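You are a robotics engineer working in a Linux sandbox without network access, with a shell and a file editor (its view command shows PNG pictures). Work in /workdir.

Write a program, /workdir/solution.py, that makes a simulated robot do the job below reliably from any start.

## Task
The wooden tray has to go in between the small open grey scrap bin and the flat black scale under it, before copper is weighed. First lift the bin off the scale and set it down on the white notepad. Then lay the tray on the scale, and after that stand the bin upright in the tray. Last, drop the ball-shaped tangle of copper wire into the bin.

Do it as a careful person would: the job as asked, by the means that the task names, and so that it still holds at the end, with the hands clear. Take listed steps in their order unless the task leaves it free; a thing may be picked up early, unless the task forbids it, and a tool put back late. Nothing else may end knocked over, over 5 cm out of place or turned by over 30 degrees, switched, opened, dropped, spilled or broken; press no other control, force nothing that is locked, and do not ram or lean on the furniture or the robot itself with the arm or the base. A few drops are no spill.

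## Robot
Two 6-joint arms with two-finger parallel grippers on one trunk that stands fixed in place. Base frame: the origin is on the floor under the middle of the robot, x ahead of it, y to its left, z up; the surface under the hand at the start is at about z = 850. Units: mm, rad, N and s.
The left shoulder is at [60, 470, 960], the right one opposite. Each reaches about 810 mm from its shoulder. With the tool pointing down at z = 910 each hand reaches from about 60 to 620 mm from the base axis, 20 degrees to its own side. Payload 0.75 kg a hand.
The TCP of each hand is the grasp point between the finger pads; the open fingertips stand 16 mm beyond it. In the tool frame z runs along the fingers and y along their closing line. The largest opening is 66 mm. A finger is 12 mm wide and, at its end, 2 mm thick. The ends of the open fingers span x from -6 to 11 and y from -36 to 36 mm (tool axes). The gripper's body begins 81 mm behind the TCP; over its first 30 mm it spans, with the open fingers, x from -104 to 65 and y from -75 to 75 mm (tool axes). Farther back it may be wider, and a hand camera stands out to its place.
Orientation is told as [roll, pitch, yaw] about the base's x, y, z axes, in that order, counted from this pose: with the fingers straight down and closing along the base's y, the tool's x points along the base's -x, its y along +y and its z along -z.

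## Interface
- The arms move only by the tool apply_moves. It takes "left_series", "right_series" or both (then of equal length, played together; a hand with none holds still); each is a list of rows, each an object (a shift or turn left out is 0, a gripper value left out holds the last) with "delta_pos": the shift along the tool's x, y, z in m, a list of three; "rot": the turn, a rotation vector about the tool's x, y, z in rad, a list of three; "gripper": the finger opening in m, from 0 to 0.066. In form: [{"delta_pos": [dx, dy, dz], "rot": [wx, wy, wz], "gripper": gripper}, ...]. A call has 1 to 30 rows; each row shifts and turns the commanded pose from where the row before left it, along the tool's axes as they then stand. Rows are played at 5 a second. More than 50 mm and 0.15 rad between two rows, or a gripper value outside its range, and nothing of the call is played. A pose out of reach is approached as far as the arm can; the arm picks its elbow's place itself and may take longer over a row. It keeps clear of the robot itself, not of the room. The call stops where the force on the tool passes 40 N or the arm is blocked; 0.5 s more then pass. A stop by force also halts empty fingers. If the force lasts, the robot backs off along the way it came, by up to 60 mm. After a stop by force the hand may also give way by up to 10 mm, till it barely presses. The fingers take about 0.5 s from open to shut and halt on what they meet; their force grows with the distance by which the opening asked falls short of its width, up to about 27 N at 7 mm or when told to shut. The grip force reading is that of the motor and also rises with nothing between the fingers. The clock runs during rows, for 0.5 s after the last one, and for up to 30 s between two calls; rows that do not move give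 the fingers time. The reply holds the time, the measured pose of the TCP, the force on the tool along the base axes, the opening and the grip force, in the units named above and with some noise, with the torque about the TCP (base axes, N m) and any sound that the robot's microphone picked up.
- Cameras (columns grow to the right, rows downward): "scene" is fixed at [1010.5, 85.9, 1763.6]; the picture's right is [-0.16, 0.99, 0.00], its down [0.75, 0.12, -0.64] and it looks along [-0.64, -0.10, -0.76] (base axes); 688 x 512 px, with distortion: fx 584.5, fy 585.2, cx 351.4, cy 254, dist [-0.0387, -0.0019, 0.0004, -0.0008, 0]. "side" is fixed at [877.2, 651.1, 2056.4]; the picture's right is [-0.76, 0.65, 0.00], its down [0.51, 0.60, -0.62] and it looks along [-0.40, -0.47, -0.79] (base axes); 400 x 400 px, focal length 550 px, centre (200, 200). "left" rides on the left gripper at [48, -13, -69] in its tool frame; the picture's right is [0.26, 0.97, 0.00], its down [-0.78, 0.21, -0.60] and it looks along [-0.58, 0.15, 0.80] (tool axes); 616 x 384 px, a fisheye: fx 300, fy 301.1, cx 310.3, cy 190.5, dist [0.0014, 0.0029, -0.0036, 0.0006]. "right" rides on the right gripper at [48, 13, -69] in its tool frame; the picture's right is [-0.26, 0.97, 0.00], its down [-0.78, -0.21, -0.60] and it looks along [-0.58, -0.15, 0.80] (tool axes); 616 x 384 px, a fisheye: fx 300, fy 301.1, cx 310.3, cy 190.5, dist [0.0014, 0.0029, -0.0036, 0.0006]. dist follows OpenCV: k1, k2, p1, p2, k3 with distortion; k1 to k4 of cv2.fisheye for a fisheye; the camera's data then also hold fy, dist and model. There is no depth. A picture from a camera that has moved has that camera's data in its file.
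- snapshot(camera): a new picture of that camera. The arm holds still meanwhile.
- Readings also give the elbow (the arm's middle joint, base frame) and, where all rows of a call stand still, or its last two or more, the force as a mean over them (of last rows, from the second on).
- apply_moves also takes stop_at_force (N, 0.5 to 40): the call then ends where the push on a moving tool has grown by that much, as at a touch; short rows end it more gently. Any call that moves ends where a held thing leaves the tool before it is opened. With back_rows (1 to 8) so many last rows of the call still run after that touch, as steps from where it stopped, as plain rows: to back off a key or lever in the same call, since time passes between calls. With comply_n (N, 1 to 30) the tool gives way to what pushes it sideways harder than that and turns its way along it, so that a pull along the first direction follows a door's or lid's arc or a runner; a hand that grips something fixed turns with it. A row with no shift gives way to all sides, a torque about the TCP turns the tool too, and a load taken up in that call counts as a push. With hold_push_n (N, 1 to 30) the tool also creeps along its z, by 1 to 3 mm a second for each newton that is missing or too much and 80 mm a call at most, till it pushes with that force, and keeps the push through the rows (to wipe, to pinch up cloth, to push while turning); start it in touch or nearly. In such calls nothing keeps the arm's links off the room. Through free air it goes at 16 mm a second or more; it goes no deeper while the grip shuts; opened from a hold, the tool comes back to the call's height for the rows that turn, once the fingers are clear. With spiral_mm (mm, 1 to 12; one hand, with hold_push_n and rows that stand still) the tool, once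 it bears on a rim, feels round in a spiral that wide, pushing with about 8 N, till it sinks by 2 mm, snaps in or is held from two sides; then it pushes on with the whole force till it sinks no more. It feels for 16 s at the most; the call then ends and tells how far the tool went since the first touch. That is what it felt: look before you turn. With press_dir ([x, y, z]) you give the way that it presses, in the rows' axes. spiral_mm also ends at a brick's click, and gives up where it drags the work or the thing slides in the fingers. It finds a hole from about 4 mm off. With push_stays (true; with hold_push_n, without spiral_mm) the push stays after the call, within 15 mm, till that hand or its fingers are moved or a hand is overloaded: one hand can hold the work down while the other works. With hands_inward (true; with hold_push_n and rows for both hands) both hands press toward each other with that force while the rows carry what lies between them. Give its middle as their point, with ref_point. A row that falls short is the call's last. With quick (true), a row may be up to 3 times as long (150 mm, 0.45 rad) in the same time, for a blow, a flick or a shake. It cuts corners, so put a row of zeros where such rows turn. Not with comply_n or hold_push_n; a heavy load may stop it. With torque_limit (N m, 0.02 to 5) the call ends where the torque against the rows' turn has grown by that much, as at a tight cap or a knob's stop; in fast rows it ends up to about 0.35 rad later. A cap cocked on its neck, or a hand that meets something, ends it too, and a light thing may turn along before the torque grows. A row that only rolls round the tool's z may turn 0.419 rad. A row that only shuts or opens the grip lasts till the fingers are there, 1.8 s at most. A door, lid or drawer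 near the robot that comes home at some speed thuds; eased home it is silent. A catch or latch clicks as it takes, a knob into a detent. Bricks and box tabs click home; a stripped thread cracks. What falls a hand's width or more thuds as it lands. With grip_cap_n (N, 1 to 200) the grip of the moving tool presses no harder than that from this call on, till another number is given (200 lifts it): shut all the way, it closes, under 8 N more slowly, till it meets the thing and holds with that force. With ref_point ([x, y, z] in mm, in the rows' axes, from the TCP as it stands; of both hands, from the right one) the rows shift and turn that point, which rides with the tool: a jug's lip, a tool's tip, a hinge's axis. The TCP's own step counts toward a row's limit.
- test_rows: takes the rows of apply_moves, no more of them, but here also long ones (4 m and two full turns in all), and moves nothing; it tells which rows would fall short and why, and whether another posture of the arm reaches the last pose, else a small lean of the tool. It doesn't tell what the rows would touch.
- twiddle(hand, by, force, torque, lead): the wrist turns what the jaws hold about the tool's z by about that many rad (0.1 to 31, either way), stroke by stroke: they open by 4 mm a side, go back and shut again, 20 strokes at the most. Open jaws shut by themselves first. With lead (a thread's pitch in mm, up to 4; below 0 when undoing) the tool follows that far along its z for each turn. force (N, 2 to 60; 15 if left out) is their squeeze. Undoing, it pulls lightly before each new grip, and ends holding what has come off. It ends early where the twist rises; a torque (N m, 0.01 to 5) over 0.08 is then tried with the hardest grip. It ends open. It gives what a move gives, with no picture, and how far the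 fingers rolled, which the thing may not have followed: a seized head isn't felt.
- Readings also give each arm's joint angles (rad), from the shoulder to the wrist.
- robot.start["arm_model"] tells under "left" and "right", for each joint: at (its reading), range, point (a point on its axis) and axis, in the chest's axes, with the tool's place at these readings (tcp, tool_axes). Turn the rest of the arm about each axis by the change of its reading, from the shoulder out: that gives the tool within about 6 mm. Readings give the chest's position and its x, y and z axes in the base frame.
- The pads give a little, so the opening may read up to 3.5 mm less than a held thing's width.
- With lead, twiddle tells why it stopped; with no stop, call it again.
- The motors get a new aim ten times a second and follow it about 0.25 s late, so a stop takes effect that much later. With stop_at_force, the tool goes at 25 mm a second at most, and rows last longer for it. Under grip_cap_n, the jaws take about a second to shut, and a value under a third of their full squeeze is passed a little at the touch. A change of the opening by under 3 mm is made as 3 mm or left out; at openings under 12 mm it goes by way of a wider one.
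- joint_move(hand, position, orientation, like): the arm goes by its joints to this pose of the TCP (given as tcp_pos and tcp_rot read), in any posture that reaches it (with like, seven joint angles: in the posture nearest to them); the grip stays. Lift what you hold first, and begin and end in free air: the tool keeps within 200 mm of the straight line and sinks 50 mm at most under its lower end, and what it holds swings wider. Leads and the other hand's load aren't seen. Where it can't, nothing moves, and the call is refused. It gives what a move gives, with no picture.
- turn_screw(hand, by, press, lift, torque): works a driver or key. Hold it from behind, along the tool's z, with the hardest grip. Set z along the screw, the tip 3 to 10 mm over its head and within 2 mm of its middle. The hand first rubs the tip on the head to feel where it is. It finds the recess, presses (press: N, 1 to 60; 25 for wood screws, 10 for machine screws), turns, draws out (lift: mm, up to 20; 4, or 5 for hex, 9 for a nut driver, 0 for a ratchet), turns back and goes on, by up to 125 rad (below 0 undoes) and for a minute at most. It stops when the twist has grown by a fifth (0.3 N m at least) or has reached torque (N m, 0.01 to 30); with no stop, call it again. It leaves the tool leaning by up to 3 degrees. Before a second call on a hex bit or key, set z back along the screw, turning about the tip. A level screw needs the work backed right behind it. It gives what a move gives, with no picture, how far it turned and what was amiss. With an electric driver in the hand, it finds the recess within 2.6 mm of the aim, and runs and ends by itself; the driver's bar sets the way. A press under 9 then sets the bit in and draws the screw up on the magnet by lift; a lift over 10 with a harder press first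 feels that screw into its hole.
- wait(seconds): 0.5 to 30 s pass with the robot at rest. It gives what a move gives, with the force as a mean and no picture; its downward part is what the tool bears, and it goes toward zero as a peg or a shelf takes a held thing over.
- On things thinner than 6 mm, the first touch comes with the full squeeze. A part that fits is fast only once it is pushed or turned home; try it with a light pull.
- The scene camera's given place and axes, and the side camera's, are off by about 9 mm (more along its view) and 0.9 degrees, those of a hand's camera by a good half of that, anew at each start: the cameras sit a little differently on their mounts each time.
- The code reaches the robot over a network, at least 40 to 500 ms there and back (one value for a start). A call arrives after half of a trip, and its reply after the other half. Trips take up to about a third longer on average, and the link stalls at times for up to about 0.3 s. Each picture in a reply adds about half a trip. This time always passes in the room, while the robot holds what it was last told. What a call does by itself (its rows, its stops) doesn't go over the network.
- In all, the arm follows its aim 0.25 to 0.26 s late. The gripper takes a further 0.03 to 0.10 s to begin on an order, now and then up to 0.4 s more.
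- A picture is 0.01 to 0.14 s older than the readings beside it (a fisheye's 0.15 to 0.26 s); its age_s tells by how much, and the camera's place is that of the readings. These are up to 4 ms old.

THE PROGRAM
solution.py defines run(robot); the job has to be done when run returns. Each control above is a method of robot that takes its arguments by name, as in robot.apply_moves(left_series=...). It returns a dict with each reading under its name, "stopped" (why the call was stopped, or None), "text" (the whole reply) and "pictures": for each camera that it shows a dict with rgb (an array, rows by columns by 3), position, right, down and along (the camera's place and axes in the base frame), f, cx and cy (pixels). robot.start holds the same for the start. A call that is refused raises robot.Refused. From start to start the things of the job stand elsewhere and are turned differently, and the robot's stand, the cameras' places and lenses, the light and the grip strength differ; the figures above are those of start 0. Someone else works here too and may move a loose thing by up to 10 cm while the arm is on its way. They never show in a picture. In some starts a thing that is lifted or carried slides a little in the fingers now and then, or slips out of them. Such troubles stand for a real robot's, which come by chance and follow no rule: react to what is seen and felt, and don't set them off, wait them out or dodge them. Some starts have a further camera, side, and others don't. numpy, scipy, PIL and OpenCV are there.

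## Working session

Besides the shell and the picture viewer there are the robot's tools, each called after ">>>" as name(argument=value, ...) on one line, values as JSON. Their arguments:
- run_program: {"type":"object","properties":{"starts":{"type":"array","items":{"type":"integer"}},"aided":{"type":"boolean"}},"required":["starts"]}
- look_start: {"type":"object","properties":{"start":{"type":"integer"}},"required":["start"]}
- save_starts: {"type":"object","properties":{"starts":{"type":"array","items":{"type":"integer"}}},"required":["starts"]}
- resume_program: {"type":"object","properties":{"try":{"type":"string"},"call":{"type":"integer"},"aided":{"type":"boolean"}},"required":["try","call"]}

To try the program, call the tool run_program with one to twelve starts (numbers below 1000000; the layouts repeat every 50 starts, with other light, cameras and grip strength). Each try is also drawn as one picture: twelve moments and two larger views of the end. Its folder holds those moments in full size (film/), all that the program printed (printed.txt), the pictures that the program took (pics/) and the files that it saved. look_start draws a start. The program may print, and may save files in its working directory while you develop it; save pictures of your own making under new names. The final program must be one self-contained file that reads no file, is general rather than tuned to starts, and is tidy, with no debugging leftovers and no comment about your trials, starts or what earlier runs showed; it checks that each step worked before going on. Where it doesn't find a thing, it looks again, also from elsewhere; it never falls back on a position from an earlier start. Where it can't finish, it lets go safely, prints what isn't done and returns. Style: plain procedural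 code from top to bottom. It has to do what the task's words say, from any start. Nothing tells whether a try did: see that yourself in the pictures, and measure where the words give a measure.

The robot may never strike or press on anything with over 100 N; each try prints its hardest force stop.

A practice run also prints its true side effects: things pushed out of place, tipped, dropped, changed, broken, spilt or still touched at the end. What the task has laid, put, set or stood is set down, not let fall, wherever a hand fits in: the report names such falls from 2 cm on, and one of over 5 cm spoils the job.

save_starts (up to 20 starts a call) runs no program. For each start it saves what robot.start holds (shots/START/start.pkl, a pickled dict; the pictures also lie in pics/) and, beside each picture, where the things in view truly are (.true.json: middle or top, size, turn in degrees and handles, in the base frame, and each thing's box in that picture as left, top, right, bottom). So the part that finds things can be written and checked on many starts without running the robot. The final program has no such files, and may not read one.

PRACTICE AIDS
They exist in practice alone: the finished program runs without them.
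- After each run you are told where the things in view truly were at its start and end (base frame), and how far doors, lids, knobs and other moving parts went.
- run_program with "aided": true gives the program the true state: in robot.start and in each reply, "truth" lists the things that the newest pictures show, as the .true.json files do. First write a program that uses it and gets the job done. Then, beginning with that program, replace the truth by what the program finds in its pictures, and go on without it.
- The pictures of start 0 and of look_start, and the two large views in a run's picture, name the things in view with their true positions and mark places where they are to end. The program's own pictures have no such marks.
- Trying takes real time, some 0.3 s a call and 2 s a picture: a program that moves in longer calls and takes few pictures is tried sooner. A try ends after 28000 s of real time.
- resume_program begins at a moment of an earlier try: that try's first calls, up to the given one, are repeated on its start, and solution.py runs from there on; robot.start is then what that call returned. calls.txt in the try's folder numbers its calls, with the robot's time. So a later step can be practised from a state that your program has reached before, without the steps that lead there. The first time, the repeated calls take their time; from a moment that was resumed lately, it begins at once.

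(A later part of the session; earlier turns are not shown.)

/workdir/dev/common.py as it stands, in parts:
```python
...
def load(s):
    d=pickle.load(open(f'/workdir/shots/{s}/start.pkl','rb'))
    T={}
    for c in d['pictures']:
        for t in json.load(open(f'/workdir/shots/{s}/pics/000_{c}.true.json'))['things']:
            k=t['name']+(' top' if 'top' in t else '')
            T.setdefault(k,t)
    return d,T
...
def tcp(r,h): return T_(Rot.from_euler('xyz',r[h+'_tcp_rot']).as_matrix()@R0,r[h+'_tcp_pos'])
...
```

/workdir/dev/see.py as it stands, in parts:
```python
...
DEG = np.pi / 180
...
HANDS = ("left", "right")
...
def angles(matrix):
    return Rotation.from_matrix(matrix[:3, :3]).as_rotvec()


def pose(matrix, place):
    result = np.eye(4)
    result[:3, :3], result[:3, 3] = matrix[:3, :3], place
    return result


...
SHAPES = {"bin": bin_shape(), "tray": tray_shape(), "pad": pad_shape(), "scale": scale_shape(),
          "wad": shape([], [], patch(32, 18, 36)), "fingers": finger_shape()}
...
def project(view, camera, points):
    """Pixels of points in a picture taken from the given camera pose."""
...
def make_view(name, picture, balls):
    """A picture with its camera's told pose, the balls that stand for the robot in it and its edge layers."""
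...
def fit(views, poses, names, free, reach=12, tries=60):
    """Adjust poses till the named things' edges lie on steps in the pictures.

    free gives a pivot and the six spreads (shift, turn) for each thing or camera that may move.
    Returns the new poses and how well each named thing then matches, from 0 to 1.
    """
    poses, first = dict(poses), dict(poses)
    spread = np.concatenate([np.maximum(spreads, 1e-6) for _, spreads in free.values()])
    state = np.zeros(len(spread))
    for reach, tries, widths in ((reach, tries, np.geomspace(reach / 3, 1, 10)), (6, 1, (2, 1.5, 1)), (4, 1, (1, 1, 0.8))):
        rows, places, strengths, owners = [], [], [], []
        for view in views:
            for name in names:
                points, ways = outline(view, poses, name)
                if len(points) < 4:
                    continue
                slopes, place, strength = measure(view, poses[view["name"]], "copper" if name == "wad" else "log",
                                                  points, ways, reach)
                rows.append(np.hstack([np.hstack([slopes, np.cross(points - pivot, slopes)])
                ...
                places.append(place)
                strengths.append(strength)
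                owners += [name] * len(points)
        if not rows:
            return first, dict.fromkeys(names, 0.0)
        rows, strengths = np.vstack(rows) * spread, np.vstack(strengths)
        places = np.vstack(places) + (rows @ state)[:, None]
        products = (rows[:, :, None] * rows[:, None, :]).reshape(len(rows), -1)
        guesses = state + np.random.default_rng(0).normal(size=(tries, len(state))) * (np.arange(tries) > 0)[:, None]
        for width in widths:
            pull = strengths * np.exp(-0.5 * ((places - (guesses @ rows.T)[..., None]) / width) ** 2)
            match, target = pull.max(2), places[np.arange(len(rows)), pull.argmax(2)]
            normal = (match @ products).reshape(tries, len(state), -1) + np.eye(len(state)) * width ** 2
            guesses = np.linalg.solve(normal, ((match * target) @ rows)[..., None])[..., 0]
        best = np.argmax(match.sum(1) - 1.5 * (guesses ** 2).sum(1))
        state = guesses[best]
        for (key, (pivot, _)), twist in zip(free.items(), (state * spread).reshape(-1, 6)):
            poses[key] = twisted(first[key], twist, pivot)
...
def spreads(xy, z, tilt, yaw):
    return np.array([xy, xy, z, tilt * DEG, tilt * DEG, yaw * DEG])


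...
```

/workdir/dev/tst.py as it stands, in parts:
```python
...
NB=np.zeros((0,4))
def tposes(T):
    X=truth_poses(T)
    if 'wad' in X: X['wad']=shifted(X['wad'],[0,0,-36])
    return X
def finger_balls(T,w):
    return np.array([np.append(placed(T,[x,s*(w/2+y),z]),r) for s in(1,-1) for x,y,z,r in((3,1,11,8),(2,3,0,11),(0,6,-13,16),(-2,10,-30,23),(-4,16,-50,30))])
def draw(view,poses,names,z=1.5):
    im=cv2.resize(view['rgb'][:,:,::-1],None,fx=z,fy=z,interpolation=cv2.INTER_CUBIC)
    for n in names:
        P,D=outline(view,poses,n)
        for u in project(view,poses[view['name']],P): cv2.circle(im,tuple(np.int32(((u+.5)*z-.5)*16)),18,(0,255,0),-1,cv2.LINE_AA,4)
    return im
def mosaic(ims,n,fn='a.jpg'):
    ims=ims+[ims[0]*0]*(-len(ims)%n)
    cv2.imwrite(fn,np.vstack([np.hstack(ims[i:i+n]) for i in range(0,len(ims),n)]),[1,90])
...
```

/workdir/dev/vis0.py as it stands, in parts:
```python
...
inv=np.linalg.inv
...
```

```bash
cd /workdir/dev; cat > t3.py <<'E'
from tst import *
CM=pickle.load(open('cams.pkl','rb')); x,MT=pickle.load(open('mounts.pkl','rb'))
N=['bin','tray','pad','scale','wad']
for s in (9,15,37,38,39,35):
    d,T=load(s); v=make_view('scene',d['pictures']['scene'],NB); C=CM[(s,'scene')]
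    print(s,C[:3,3]-v['told'][:3,3],angles(C[:3,:3]@v['told'][:3,:3].T)/DEG)
# mounts by the new fitter
E=[]
def mount0(h):
    s=1 if h=='left' else -1
    return pose(Rotation.from_matrix([[.2563*s,-.7757,-.5768],[.9666,.2055*s,.153*s],[0,-.5968,.8024]]).as_matrix(),[48,-13*s,-69])
M2={}
for s in range(40):
    d,T=load(s)
    for h in HANDS:
        v=make_view(h,d['pictures'][h],NB); m=inv(tcp(d,h))@v['told']
        P,q=fit([v],{h:m,'fingers':np.eye(4)},['fingers'],{h:(m[:3,3],spreads(5,5,.35,.35))},reach=30,tries=300)
        M2[(s,h)]=P[h]
        e=P[h][:3,3]-MT[(s,h)][:3,3]; E.append(np.r_[e,q['fingers'],m[:3,3]-mount0(h)[:3,3],angles(m[:3,:3]@mount0(h)[:3,:3].T)/DEG])
        if norm(e)>1: print(s,h,e,q)
E=np.array(E); print(E.mean(0),E.std(0),E.min(0),sep='\n')
pickle.dump(M2,open('mounts2.pkl','wb'))
E
OMP_NUM_THREADS=1 python3 t3.py
```

```text
9 [13.62 -9.12 -2.32] [1.09 0.77 0.33]
15 [ 5.05 -2.13 15.95] [0.92 1.17 0.89]
37 [-34.4  -10.02  33.64] [ 0.   -2.14 -0.81]
38 [-10.94   5.6  -15.93] [-0.49 -0.95 -1.25]
39 [ -4.09   3.72 -14.13] [ 0.2  -1.5   0.05]
35 [-1.36  6.01 -1.06] [-0.39 -1.45  0.23]
1 right [-2.34 -2.11  3.68] {'fingers': np.float64(0.8090934157273035)}
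3 right [ 0.4  -0.73 -0.56] {'fingers': np.float64(0.9770221611313255)}
6 left [ 0.38  0.94 -0.14] {'fingers': np.float64(0.971166423866553)}
9 right [-1.23 -3.1   6.33] {'fingers': np.float64(0.9898348787213824)}
10 right [-1.61 -3.35  6.82] {'fingers': np.float64(0.9167462137092225)}
11 right [ 0.04 -1.11 -0.55] {'fingers': np.float64(0.9548220628529405)}
17 left [  5.37  -6.1  -13.65] {'fingers': np.float64(0.7051321300634559)}
27 right [-1.94 -3.21  6.69] {'fingers': np.float64(0.8860844670992356)}
35 right [-2.02 -5.51 10.16] {'fingers': np.float64(0.9726541159930226)}
[ 0.07 -0.19  0.11  0.97 -0.26 -0.04  0.25 -0.    0.   -0.01]
[0.79 1.17 2.34 0.04 0.5  0.6  0.53 0.05 0.06 0.06]
[ -2.34  -6.1  -13.65   0.71  -1.22  -1.31  -0.59  -0.11  -0.12  -0.17]
```

```bash
cd /workdir/dev; cat > t4.py <<'E'
from tst import *
x,MT=pickle.load(open('mounts.pkl','rb')); M2=pickle.load(open('mounts2.pkl','rb')); ims=[]
for s,h in((9,'right'),(35,'right'),(17,'left'),(1,'right')):
    d,T=load(s); v=make_view(h,d['pictures'][h],NB)
    im=draw(v,{h:M2[(s,h)],'fingers':np.eye(4)},['fingers'],1.3)
    for u in project(v,MT[(s,h)],SHAPES['fingers']['points']): cv2.circle(im,tuple(np.int32(u*1.3)),1,(0,0,255),-1)
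    ims.append(im)
mosaic(ims,2)
E
python3 t4.py
```

```text
(no output)
```

View /workdir/dev/a.jpg

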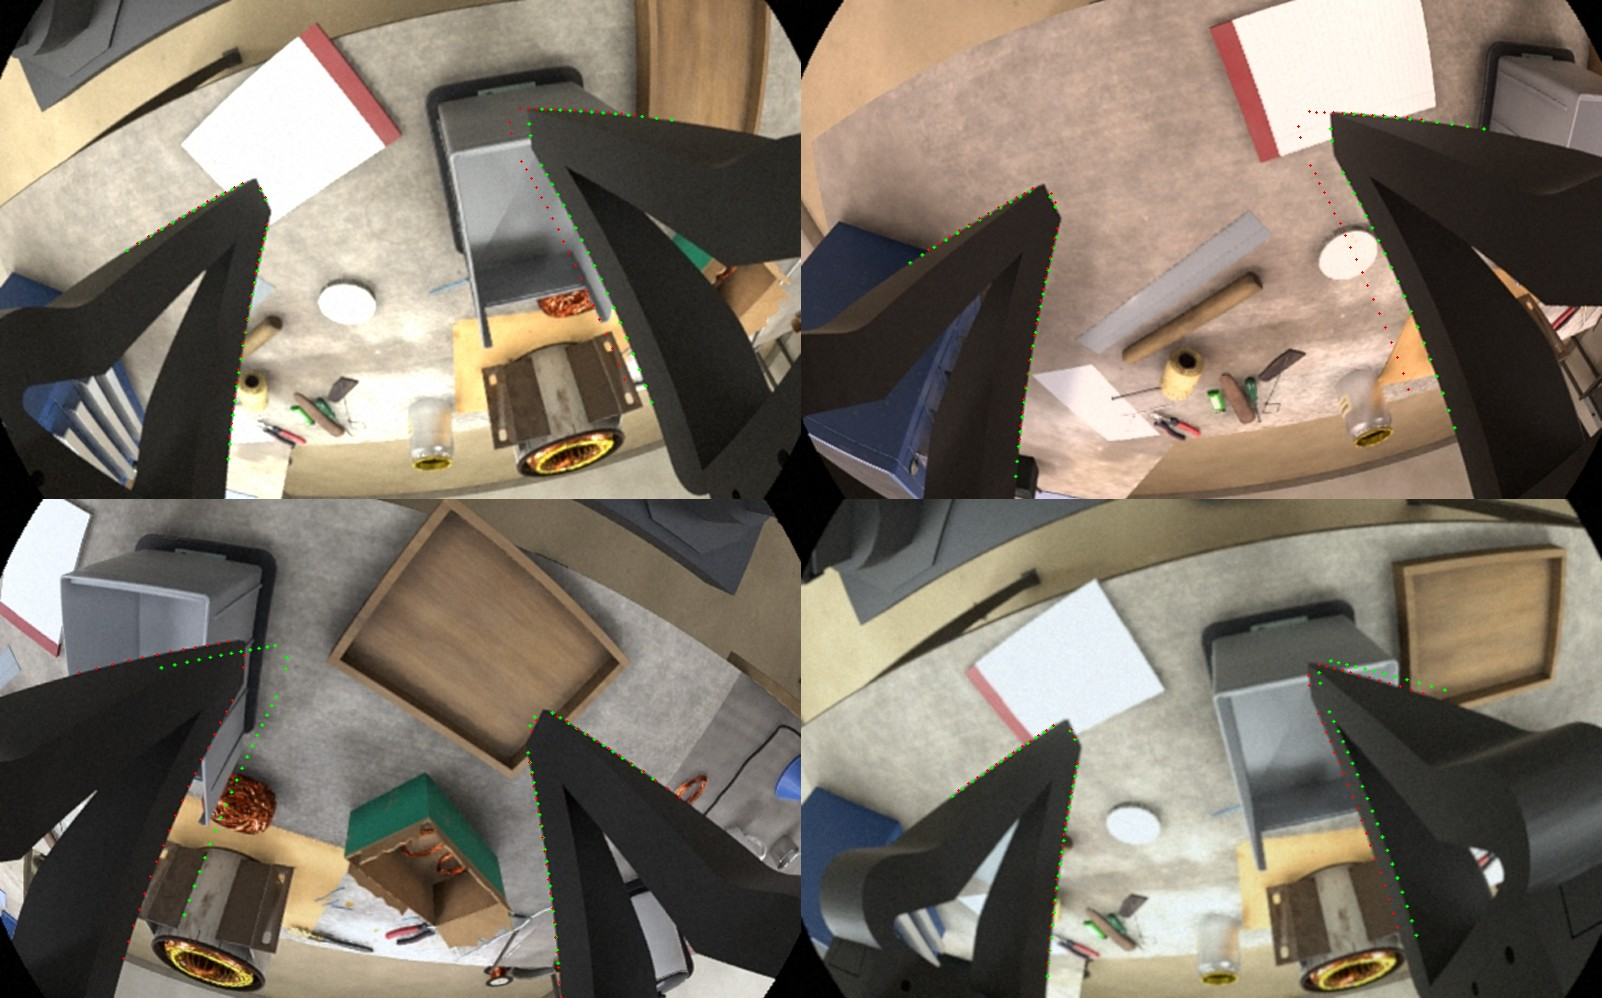

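```bash
cd /workdir/dev; python3 - <<'E'
s=open('see.py').read()
s=s.replace("""    for reach, tries, widths in ((reach, tries, np.geomspace(reach / 3, 1, 10)), (6, 1, (2, 1.5, 1)), (4, 1, (1, 1, 0.8))):
""","""    searches = [(reach, tries, np.geomspace(reach / 3, end, 8)) for end in (2, 1)]
    for reach, tries, widths in searches + [(6, 1, (2, 1.5, 1)), (4, 1, (1, 1, 0.8))]:
""")
s=s.replace("""        guesses = state + np.random.default_rng(0).normal(size=(tries, len(state))) * (np.arange(tries) > 0)[:, None]
""","""        guesses = state + chance.normal(size=(tries, len(state))) * np.linspace(0, 1.3, tries)[:, None]
""")
s=s.replace("""    state = np.zeros(len(spread))
""","""    state, chance = np.zeros(len(spread)), np.random.default_rng(0)
""")
open('see.py','w').write(s)
E
sed -i 's/reach=30,tries=300/reach=40,tries=200/; s/if norm(e)>1/if q["fingers"]<.93/' t3.py; OMP_NUM_THREADS=1 python3 t3.py | tail -n +7
cat > t5.py <<'E'
# hand views against the truth
from tst import *
import time
M2=pickle.load(open('mounts2.pkl','rb')); N=['bin','tray','pad','scale','wad']; out=[]
for s in (1,2,3,4,5,8,16,18):
    d,T=load(s); X=tposes(T); err={}
    for i,l in enumerate(pickle.load(open(f'../runs/006_start{s}/log.pkl','rb'))):
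        for h in HANDS:
            if h not in l['pics'] or l['tag']=='open': continue
            M=tcp(l['r'],h); 
            if M[1,3]<-460: continue
            first=h not in err; T0=M if first else pose(err[h]@M[:3,:3],M[:3,3]); t0=time.time()
            v=make_view(h,l['pics'][h],finger_balls(T0,66))
            P,q=fit([v],dict(X,**{h:T0@M2[(s,h)]}),N,{h:(T0[:3,3],spreads(5,4,2.5,3) if first else spreads(4,4,1.3,1.3))},reach=40 if first else 28,tries=200)
            Tt=P[h]@inv(M2[(s,h)])
            if first: err[h]=Tt[:3,:3]@M[:3,:3].T
            print(s,h[0],i,np.round(M[:3,3]),'dp',np.round(Tt[:3,3]-M[:3,3],1),'dr',np.round(angles(Tt[:3,:3]@M[:3,:3].T)/DEG,1),' '.join('%.2f'%x for x in q.values()),'%.1f'%(time.time()-t0))
            v['balls']=finger_balls(Tt,66)
            out.append(dict(s=s,h=h,i=i,M=M,T=Tt,q=q,j=np.array(l['r'][h+'_joint angles']),cmd=l['cmd'][h],P=P,v={k:x for k,x in v.items() if k not in('log','copper')}))
pickle.dump(out,open('hand.pkl','wb'))
E
OMP_NUM_THREADS=1 python3 t5.py
```

```text
10 right [-1.61 -3.35  6.82] {'fingers': np.float64(0.9165881066017715)}
[ 0.06 -0.04  0.14  0.97 -0.26 -0.04  0.25 -0.    0.   -0.01]
[0.38 0.87 1.56 0.01 0.5  0.6  0.53 0.05 0.06 0.06]
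[-2.02 -5.5  -0.64  0.92 -1.22 -1.31 -0.59 -0.11 -0.12 -0.17]
1 l 0 [ 256.  138. 1180.] dp [-5.9 -8.7  0.2] dr [-2.6 -1.3  2.9] 0.54 0.73 0.82 0.57 0.73 0.3
1 r 0 [ 259. -131. 1181.] dp [-3.1  3.4  0.8] dr [ 1.8 -0.4  0.9] 0.46 0.73 0.87 0.60 0.00 0.2
1 r 1 [ 300. -328. 1130.] dp [-1.7  6.   0.5] dr [ 1.2 -0.9  0.7] 0.54 0.20 0.86 0.48 0.00 0.1
1 r 7 [ 399. -196. 1103.] dp [-1.6  3.5 -0. ] dr [ 1.6 -1.1  0.6] 0.55 0.74 0.85 0.42 0.05 0.1
1 r 8 [ 454. -135. 1051.] dp [-2.1  2.7  0.5] dr [ 1.6 -1.4  0.7] 0.49 0.77 0.91 0.00 0.15 0.1
1 r 9 [ 351. -389. 1046.] dp [-1.5  1.3 -0.1] dr [ 1.4 -1.6  0.4] 0.71 0.00 0.91 0.51 0.00 0.0
1 r 10 [ 331. -408.  976.] dp [0.4 1.3 1.8] dr [ 0.7 -1.2  0.1] 0.31 0.00 0.86 0.34 0.00 0.0
1 r 11 [ 279. -431. 1093.] dp [-0.7  3.6  1.1] dr [ 0.9 -1.7  0.6] 0.69 0.00 0.86 0.58 0.00 0.1
1 l 12 [ 300.  297. 1127.] dp [-4.8 -8.   2.2] dr [-2.4 -2.4  3.1] 0.58 0.78 0.00 0.63 0.00 0.1
1 l 18 [ 485.  220. 1040.] dp [-0.2 -4.3  0.7] dr [-2.2 -2.1  3.4] 0.58 0.78 0.00 0.22 0.69 0.1
1 l 19 [488. 220. 963.] dp [-0.8 -4.3  0. ] dr [-2.4 -2.1  3.6] 0.11 0.81 0.00 0.08 0.74 0.1
1 l 20 [ 486.  223. 1035.] dp [-0.6 -4.7  0.8] dr [-2.2 -2.3  3.4] 0.57 0.78 0.00 0.18 0.67 0.1
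1 l 21 [ 381.  128. 1028.] dp [-3.4 -7.   0.3] dr [-2.3 -2.1  3.5] 0.59 0.80 0.63 0.82 0.73 0.1
1 l 22 [399. 110. 950.] dp [-3.7 -5.7  3.7] dr [-3.5 -0.8  3.1] 0.64 0.80 0.72 0.71 0.77 0.1
1 l 23 [ 534.  139. 1042.] dp [ 4.1 -4.5  4.9] dr [-3.8  0.1  1.8] 0.60 0.00 0.00 0.00 0.78 0.0
1 l 24 [576. 110. 993.] dp [ 3.6 -4.3  2.9] dr [-3.4 -0.2  1.8] 0.16 0.00 0.00 0.00 0.79 0.0
2 l 0 [ 280.  217. 1181.] dp [5.2 2.8 0.1] dr [ 3.5 -3.1  1.8] 0.57 0.83 0.80 0.70 0.85 0.2
2 r 1 [ 301. -331. 1135.] dp [-4.1  3.9  1.7] dr [0.2 0.8 5.2] 0.61 0.00 0.91 0.75 0.00 0.1
2 r 7 [ 400.  -94. 1097.] dp [-3.7  3.6 -1. ] dr [-0.5  0.8  4.8] 0.66 0.72 0.90 0.51 0.00 0.1
2 r 8 [ 455.  -33. 1046.] dp [-1.1 -1.6 -2.6] dr [-1.7  1.8  4.6] 0.54 0.00 0.88 0.00 0.00 0.1
2 r 9 [ 394. -261. 1042.] dp [-3.2  1.3  1.1] dr [0.4 0.9 4.3] 0.69 0.00 0.95 0.56 0.00 0.0
2 r 10 [ 375. -282.  974.] dp [-0.4 -0.7 -0.1] dr [1.3 0.6 4.6] 0.42 0.00 0.94 0.54 0.00 0.0
2 r 11 [ 284. -430. 1096.] dp [0.5 4.8 3.8] dr [1.6 0.6 5.1] 0.61 0.00 0.93 0.61 0.00 0.0
2 l 12 [ 304.  299. 1128.] dp [ 4.4 -0.3  2.3] dr [ 4.8 -3.   0.9] 0.72 0.81 0.00 0.61 0.00 0.1
2 l 18 [ 457.  342. 1040.] dp [1.4 4.4 1.7] dr [ 4.7 -1.1  0.1] 0.77 0.79 0.00 0.15 0.77 0.1
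2 l 19 [460. 340. 965.] dp [ 1.2 -0.1  2.5] dr [ 6.2 -1.2 -1. ] 0.58 0.72 0.00 0.24 0.59 0.1
2 l 20 [ 458.  341. 1027.] dp [1.2 4.1 2. ] dr [ 4.9 -1.3 -0.2] 0.69 0.83 0.00 0.15 0.69 0.1
2 l 21 [ 382.  230. 1032.] dp [ 1.4 -0.1  0.8] dr [ 5.4 -3.3  0. ] 0.61 0.78 0.00 0.76 0.62 0.1
2 l 22 [400. 210. 952.] dp [-1.8 -3.5 -0.9] dr [ 4.  -1.7 -2. ] 0.57 0.80 0.19 0.77 0.77 0.1
2 l 23 [ 525.  254. 1040.] dp [ 3.9 -5.8 -6.2] dr [ 3.5 -0.4  0.2] 0.54 0.00 0.00 0.00 0.83 0.0
2 l 24 [568. 226. 990.] dp [ 2.7 -2.5 -6.3] dr [ 4.3 -2.2  1.3] 0.28 0.00 0.00 0.00 0.75 0.0
3 l 0 [ 293.  200. 1181.] dp [-3.4  0.5  3.3] dr [-2.   2.8 -0.6] 0.55 0.78 0.60 0.41 0.76 0.2
3 r 1 [ 297. -330. 1134.] dp [-2.3  3.8  0.8] dr [ 1.3 -1.3 -2.5] 0.66 0.00 0.92 0.47 0.00 0.1
3 r 7 [ 400. -141. 1100.] dp [-1.4  3.6 -0.8] dr [ 0.8 -1.1 -2.5] 0.56 0.84 0.92 0.38 0.00 0.1
3 r 8 [ 456.  -81. 1048.] dp [-2.2  6.  -0.9] dr [ 1.1 -1.3 -2.2] 0.51 0.13 0.95 0.00 0.00 0.1
3 r 9 [ 340. -334. 1043.] dp [-0.5  2.6  0.3] dr [ 1.2 -1.1 -2.2] 0.70 0.00 0.94 0.53 0.00 0.0
3 r 10 [ 319. -355.  976.] dp [-0.5  1.4  0.1] dr [ 1.2 -1.3 -2.2] 0.38 0.00 0.90 0.31 0.00 0.0
3 r 11 [ 280. -429. 1094.] dp [-0.3  4.5  1.3] dr [-0.3 -1.4 -2.5] 0.90 0.00 0.82 0.69 0.00 0.1
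3 l 12 [ 301.  297. 1129.] dp [-2.7 -2.   2.2] dr [-2.7  3.   0.9] 0.56 0.75 0.00 0.45 0.00 0.1
3 l 18 [ 374.  349. 1044.] dp [-1.  -5.3  5.4] dr [-2.4  2.3  1.5] 0.56 0.82 0.00 0.14 0.00 0.1
3 l 19 [376. 349. 966.] dp [-0.4 -1.4  1. ] dr [-3.7  1.8  2.5] 0.20 0.81 0.00 0.28 0.00 0.1
3 l 20 [ 374.  349. 1031.] dp [-1.1 -3.9  4.6] dr [-2.8  2.2  1.6] 0.45 0.83 0.00 0.21 0.00 0.1
3 l 21 [ 378.  181. 1042.] dp [-2.1 -0.2  3.2] dr [-2.4  2.8  0.9] 0.48 0.75 0.00 0.69 0.65 0.1
3 l 22 [400. 160. 953.] dp [-0.4  4.3  1.6] dr [-2.3  2.   2.5] 0.55 0.85 0.24 0.67 0.72 0.1
3 l 23 [ 499.  189. 1041.] dp [4.3 2.1 0.8] dr [-2.4  3.2  1.7] 0.51 0.00 0.00 0.00 0.75 0.0
3 l 24 [539. 158. 991.] dp [ 3.  -1.5 -0.5] dr [-1.6  3.2  1.2] 0.27 0.00 0.00 0.00 0.74 0.0
4 l 0 [ 267.  114. 1181.] dp [-3.7 -6.9  1.5] dr [-1.1 -3.7 -1.2] 0.50 0.90 0.92 0.74 0.69 0.3
4 r 1 [ 300. -330. 1132.] dp [1.4 1.9 0.9] dr [-0.2 -0.8 -0.3] 0.70 0.00 0.92 0.66 0.00 0.1
4 r 7 [ 401. -140. 1098.] dp [ 2.6  1.8 -0.6] dr [-0.  -0.5 -0.6] 0.63 0.91 0.87 0.50 0.00 0.1
4 r 8 [ 455.  -84. 1048.] dp [-0.2  3.9 -1.1] dr [-0.2 -1.3 -0.4] 0.52 0.38 0.87 0.00 0.55 0.1
4 r 9 [ 398. -359. 1043.] dp [0.8 2.1 0.8] dr [-0.7 -0.8 -0. ] 0.59 0.00 0.91 0.41 0.00 0.0
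4 r 10 [ 378. -381.  973.] dp [-0.5 -1.3 -1.1] dr [ 0.2 -1.1  0.6] 0.17 0.00 0.88 0.22 0.00 0.0
4 r 11 [ 281. -427. 1092.] dp [0.  2.7 0.2] dr [-1.1 -0.9 -0.5] 0.64 0.00 0.84 0.67 0.00 0.1
4 l 12 [ 302.  298. 1127.] dp [ 0.2 -2.3  2.6] dr [ 0.9 -4.5 -2.5] 0.58 0.83 0.06 0.73 0.00 0.1
4 l 18 [ 372.  349. 1043.] dp [ 1.2  1.8 -1.8] dr [ 1.5 -4.2 -3.1] 0.60 0.85 0.00 0.41 0.00 0.1
4 l 19 [374. 348. 964.] dp [1.2 1.7 1.5] dr [-0.3 -3.2 -3.8] 0.00 0.66 0.00 0.27 0.00 0.1
4 l 20 [ 374.  348. 1030.] dp [ 1.7  1.3 -1.6] dr [ 1.6 -4.  -3.3] 0.58 0.84 0.00 0.55 0.00 0.1
4 l 21 [ 377.  181. 1044.] dp [-0.4 -5.5  0.8] dr [ 0.6 -4.3 -2.9] 0.48 0.87 0.00 0.90 0.54 0.1
4 l 22 [401. 160. 950.] dp [ -4.6 -10.2   4.1] dr [ 0.9 -4.7 -3.8] 0.71 0.86 0.16 0.72 0.63 0.1
4 l 23 [ 558.  197. 1043.] dp [ 2.7 -4.4 -1.4] dr [-0.4 -3.3 -1.1] 0.39 0.00 0.00 0.00 0.72 0.0
4 l 24 [598. 171. 992.] dp [ 3.3 -4.  -2. ] dr [ 0.1 -3.7 -4.1] 0.00 0.00 0.00 0.00 0.81 0.0
5 l 0 [ 300.  190. 1181.] dp [4.1 5.8 1. ] dr [2.7 0.  2.2] 0.54 0.76 0.88 0.63 0.68 0.3
5 r 1 [ 298. -332. 1133.] dp [2.7 2.1 1.1] dr [-4.3 -2.8  6.3] 0.58 0.00 0.94 0.74 0.00 0.1
5 r 7 [ 399.  -88. 1097.] dp [ 1.3  5.4 -0.1] dr [-3.2 -3.3  5.7] 0.63 0.61 0.91 0.39 0.00 0.1
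5 r 8 [ 454.  -33. 1046.] dp [-0.9  6.   3.3] dr [-4.6 -3.4  6.3] 0.56 0.00 0.65 0.00 0.00 0.1
5 r 9 [ 398. -324. 1044.] dp [-1.6  4.   1.6] dr [-5.1 -2.9  6.8] 0.69 0.00 0.96 0.44 0.00 0.0
5 r 10 [ 375. -346.  974.] dp [-0.6  0.2 -0.2] dr [-4.4 -2.6  7.9] 0.00 0.00 0.96 0.00 0.00 0.0
5 r 11 [ 280. -429. 1095.] dp [-1.3  0.6  2.6] dr [-4.5 -1.8  6.4] 0.33 0.00 0.96 0.36 0.00 0.0
5 l 12 [ 300.  298. 1127.] dp [-1.6  1.6  0.2] dr [ 3.  -0.6  2.5] 0.69 0.76 0.00 0.63 0.00 0.1
5 l 18 [ 458.  297. 1041.] dp [-0.4  2.9  3.3] dr [3.1 0.6 1.9] 0.61 0.74 0.00 0.33 0.61 0.1
5 l 19 [459. 297. 966.] dp [1.1 3.3 1.7] dr [2.9 0.9 1.4] 0.30 0.79 0.00 0.15 0.62 0.1
5 l 20 [ 459.  298. 1030.] dp [-0.3  3.3  2.9] dr [3.  0.5 1.8] 0.55 0.77 0.00 0.38 0.59 0.1
5 l 21 [ 383.  229. 1031.] dp [3.1 5.3 1.1] dr [2.6 0.5 1.4] 0.60 0.80 0.00 0.86 0.49 0.1
5 l 22 [400. 209. 952.] dp [-0.4  3.1 -2.6] dr [1.9 1.  0.6] 0.51 0.81 0.65 0.73 0.66 0.1
5 l 23 [ 498.  246. 1040.] dp [ 6.1  1.  -5.9] dr [1.1 2.3 0.7] 0.63 0.00 0.00 0.00 0.67 0.1
5 l 24 [539. 217. 992.] dp [ 3.4  1.9 -5. ] dr [2.4 0.7 2.3] 0.40 0.08 0.00 0.26 0.73 0.0
8 l 0 [ 269.  231. 1181.] dp [-3.5  0.1  1.1] dr [-1.5  0.2 -0.1] 0.55 0.81 0.75 0.61 0.67 0.2
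8 r 1 [ 299. -330. 1133.] dp [-1.   1.9  0.6] dr [-0.   0.1  2. ] 0.71 0.00 0.94 0.76 0.00 0.1
8 r 7 [ 401.  -90. 1098.] dp [-2.6  3.9 -1.1] dr [-0.7 -0.2  1.9] 0.71 0.51 0.91 0.39 0.00 0.1
8 r 8 [ 457.  -33. 1049.] dp [-2.6 -0.6 -2. ] dr [-0.8 -0.2  1.9] 0.57 0.00 0.78 0.00 0.51 0.1
8 r 9 [ 398. -233. 1041.] dp [-1.   1.2  0.4] dr [-0.1  0.2  1.6] 0.50 0.00 0.97 0.49 0.00 0.0
8 r 10 [ 376. -255.  972.] dp [-1.2 -0.7 -0.6] dr [ 0.8 -0.1  1.5] 0.21 0.00 0.97 0.35 0.00 0.0
8 r 11 [ 282. -428. 1094.] dp [0.6 3.3 1.8] dr [0.4 0.2 1.7] 0.38 0.00 0.94 0.38 0.00 0.0
8 l 12 [ 301.  296. 1126.] dp [-2.  -1.7  1. ] dr [-1.5  0.4  0.2] 0.60 0.84 0.00 0.55 0.00 0.1
8 l 18 [ 477.  338. 1040.] dp [-0.4 -2.4  0.6] dr [-1.4  0.4  0.4] 0.61 0.77 0.00 0.57 0.00 0.1
8 l 19 [478. 337. 963.] dp [-1.4 -4.8  0.8] dr [-0.6  0.   0.7] 0.84 0.74 0.00 0.55 0.00 0.1
8 l 20 [ 479.  338. 1026.] dp [-1.3 -3.4  1.8] dr [-1.   0.   0.4] 0.65 0.82 0.00 0.37 0.00 0.1
8 l 21 [ 382.  230. 1031.] dp [-1.8 -2.1  0.1] dr [-1.5  0.1  0.6] 0.49 0.85 0.00 0.82 0.46 0.1
8 l 22 [400. 209. 952.] dp [-0.3  3.7  2.3] dr [-1.8  0.4  1. ] 0.66 0.68 0.90 0.67 0.75 0.1
8 l 23 [ 547.  220. 1039.] dp [ 8.5 -2.1  1. ] dr [-1.4  1.6  0.4] 0.51 0.00 0.00 0.00 0.77 0.0
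8 l 24 [589. 192. 989.] dp [ 3.9 -1.5 -3. ] dr [-1.6  0.5 -0.2] 0.00 0.00 0.00 0.00 0.80 0.0
16 l 0 [ 253.  142. 1182.] dp [-3.   2.   0.2] dr [-1.6  1.4 -3. ] 0.55 0.82 0.90 0.79 0.80 0.3
16 r 1 [ 298. -330. 1134.] dp [-0.2  3.7  1.4] dr [-1.9 -2.6 -0. ] 0.73 0.00 0.92 0.80 0.00 0.1
16 r 7 [ 449.  -90. 1097.] dp [-3.   6.3  0.5] dr [-1.2 -3.   0.5] 0.65 0.14 0.88 0.19 0.53 0.1
16 r 8 [ 504.  -33. 1046.] dp [-4.1  9.9  0.9] dr [-1.  -3.1  0.8] 0.56 0.00 0.26 0.00 0.44 0.1
16 r 9 [ 409. -279. 1040.] dp [-1.8  5.   2. ] dr [-2.4 -2.8  0.7] 0.53 0.00 0.96 0.52 0.00 0.0
16 r 10 [ 386. -302.  971.] dp [-0.4  2.6 -0.2] dr [-1.8 -2.2  1.3] 0.00 0.00 0.95 0.00 0.00 0.0
16 r 11 [ 282. -428. 1094.] dp [-0.7  0.5  1.8] dr [-2.8 -1.4 -0.2] 0.00 0.00 0.94 0.19 0.00 0.0
16 l 12 [ 301.  299. 1127.] dp [-4.2 -1.5 -0.9] dr [-1.3  1.  -2.6] 0.67 0.85 0.57 0.83 0.82 0.2
16 l 18 [ 518.  360. 1039.] dp [0.5 0.7 0.7] dr [-2.1  0.7 -1.9] 0.61 0.90 0.00 0.23 0.74 0.1
16 l 19 [520. 360. 963.] dp [ 0.5  0.4 -0. ] dr [-2.3  0.7 -1.4] 0.16 0.89 0.00 0.10 0.77 0.1
16 l 20 [ 519.  360. 1032.] dp [-0.1 -1.1  2.1] dr [-1.5  0.5 -1.9] 0.67 0.89 0.00 0.22 0.70 0.1
16 l 21 [ 434.  231. 1028.] dp [-0.5 -0.6  1.4] dr [-1.8  1.3 -1.8] 0.50 0.82 0.26 0.97 0.66 0.1
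16 l 22 [450. 208. 949.] dp [0.  2.  2.5] dr [-0.5  0.5 -0.5] 0.56 0.79 0.45 0.76 0.65 0.1
16 l 23 [ 605.  217. 1040.] dp [10.9  2.4 -0.3] dr [-1.2  2.1 -2.6] 0.65 0.00 0.00 0.00 0.87 0.0
16 l 24 [649. 188. 991.] dp [ 8.2  2.1 -1.2] dr [-1.3  2.3 -2.8] 0.13 0.00 0.00 0.00 0.89 0.0
18 l 0 [ 292.  201. 1181.] dp [-0.6  4.5  0.1] dr [ 0.6  1.4 -1.9] 0.78 0.81 0.93 0.73 0.82 0.2
18 r 1 [ 299. -331. 1133.] dp [-0.7  0.9 -1.7] dr [ 1.  -0.1  0.2] 0.75 0.00 0.88 0.79 0.00 0.1
18 r 7 [ 450.  -89. 1098.] dp [-3.6  4.  -1.4] dr [ 0.1 -0.5  0.1] 0.62 0.14 0.87 0.18 0.40 0.1
18 r 8 [ 504.  -33. 1046.] dp [-1.9  2.8 -1.1] dr [0.1 0.1 0. ] 0.58 0.00 0.66 0.00 0.16 0.1
18 r 9 [ 452. -318. 1042.] dp [-2.4  1.6 -0.2] dr [ 0.6 -0.6 -0.4] 0.57 0.00 0.92 0.35 0.00 0.0
18 r 10 [ 432. -340.  973.] dp [-0.9 -0.2  1. ] dr [ 0.9 -0.2 -0.7] 0.00 0.00 0.95 0.00 0.00 0.0
18 r 11 [ 282. -431. 1093.] dp [-0.9  3.2  0.2] dr [ 0.6 -0.6 -0.1] 0.39 0.00 0.93 0.39 0.00 0.0
18 l 12 [ 300.  297. 1127.] dp [-2.7  1.8 -2.5] dr [ 0.6  1.2 -1.4] 0.71 0.78 0.19 0.73 0.00 0.1
18 l 18 [ 509.  420. 1039.] dp [-0.4 -0.7  1.8] dr [-0.8  1.5 -1.4] 0.65 0.77 0.00 0.10 0.75 0.1
18 l 19 [512. 422. 964.] dp [-0.8 -0.3  2.6] dr [-0.4  1.3 -1.1] 0.24 0.78 0.00 0.00 0.70 0.1
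18 l 20 [ 512.  424. 1030.] dp [-0.6 -0.9  2.1] dr [-0.7  1.5 -1.4] 0.42 0.82 0.00 0.00 0.73 0.1
18 l 21 [ 433.  232. 1040.] dp [-0.   3.  -0.2] dr [-0.3  1.7 -1.4] 0.47 0.84 0.00 0.89 0.70 0.1
18 l 22 [449. 208. 951.] dp [ 1.5  4.5 -2.4] dr [ 0.4  1.4 -1. ] 0.51 0.91 0.70 0.77 0.74 0.1
18 l 23 [ 579.  230. 1042.] dp [ 6.6  1.8 -2.9] dr [ 0.3  2.7 -1.2] 0.63 0.00 0.00 0.00 0.83 0.0
18 l 24 [621. 203. 990.] dp [ 4.2 -0.7 -3.9] dr [ 1.3  2.3 -0.9] 0.00 0.00 0.00 0.00 0.81 0.0
```

```bash
cd /workdir/dev; cat > t6.py <<'E'
from tst import *
H=pickle.load(open('hand.pkl','rb')); N=['bin','tray','pad','scale','wad']; ims=[]
for s,i in((4,7),(4,8),(16,21),(4,22)):
    o=[o for o in H if o['s']==s and o['i']==i][0]; ims.append(draw(o['v'],o['P'],N,1.5))
mosaic(ims,2)
E
python3 t6.py
```

```text
(no output)
```

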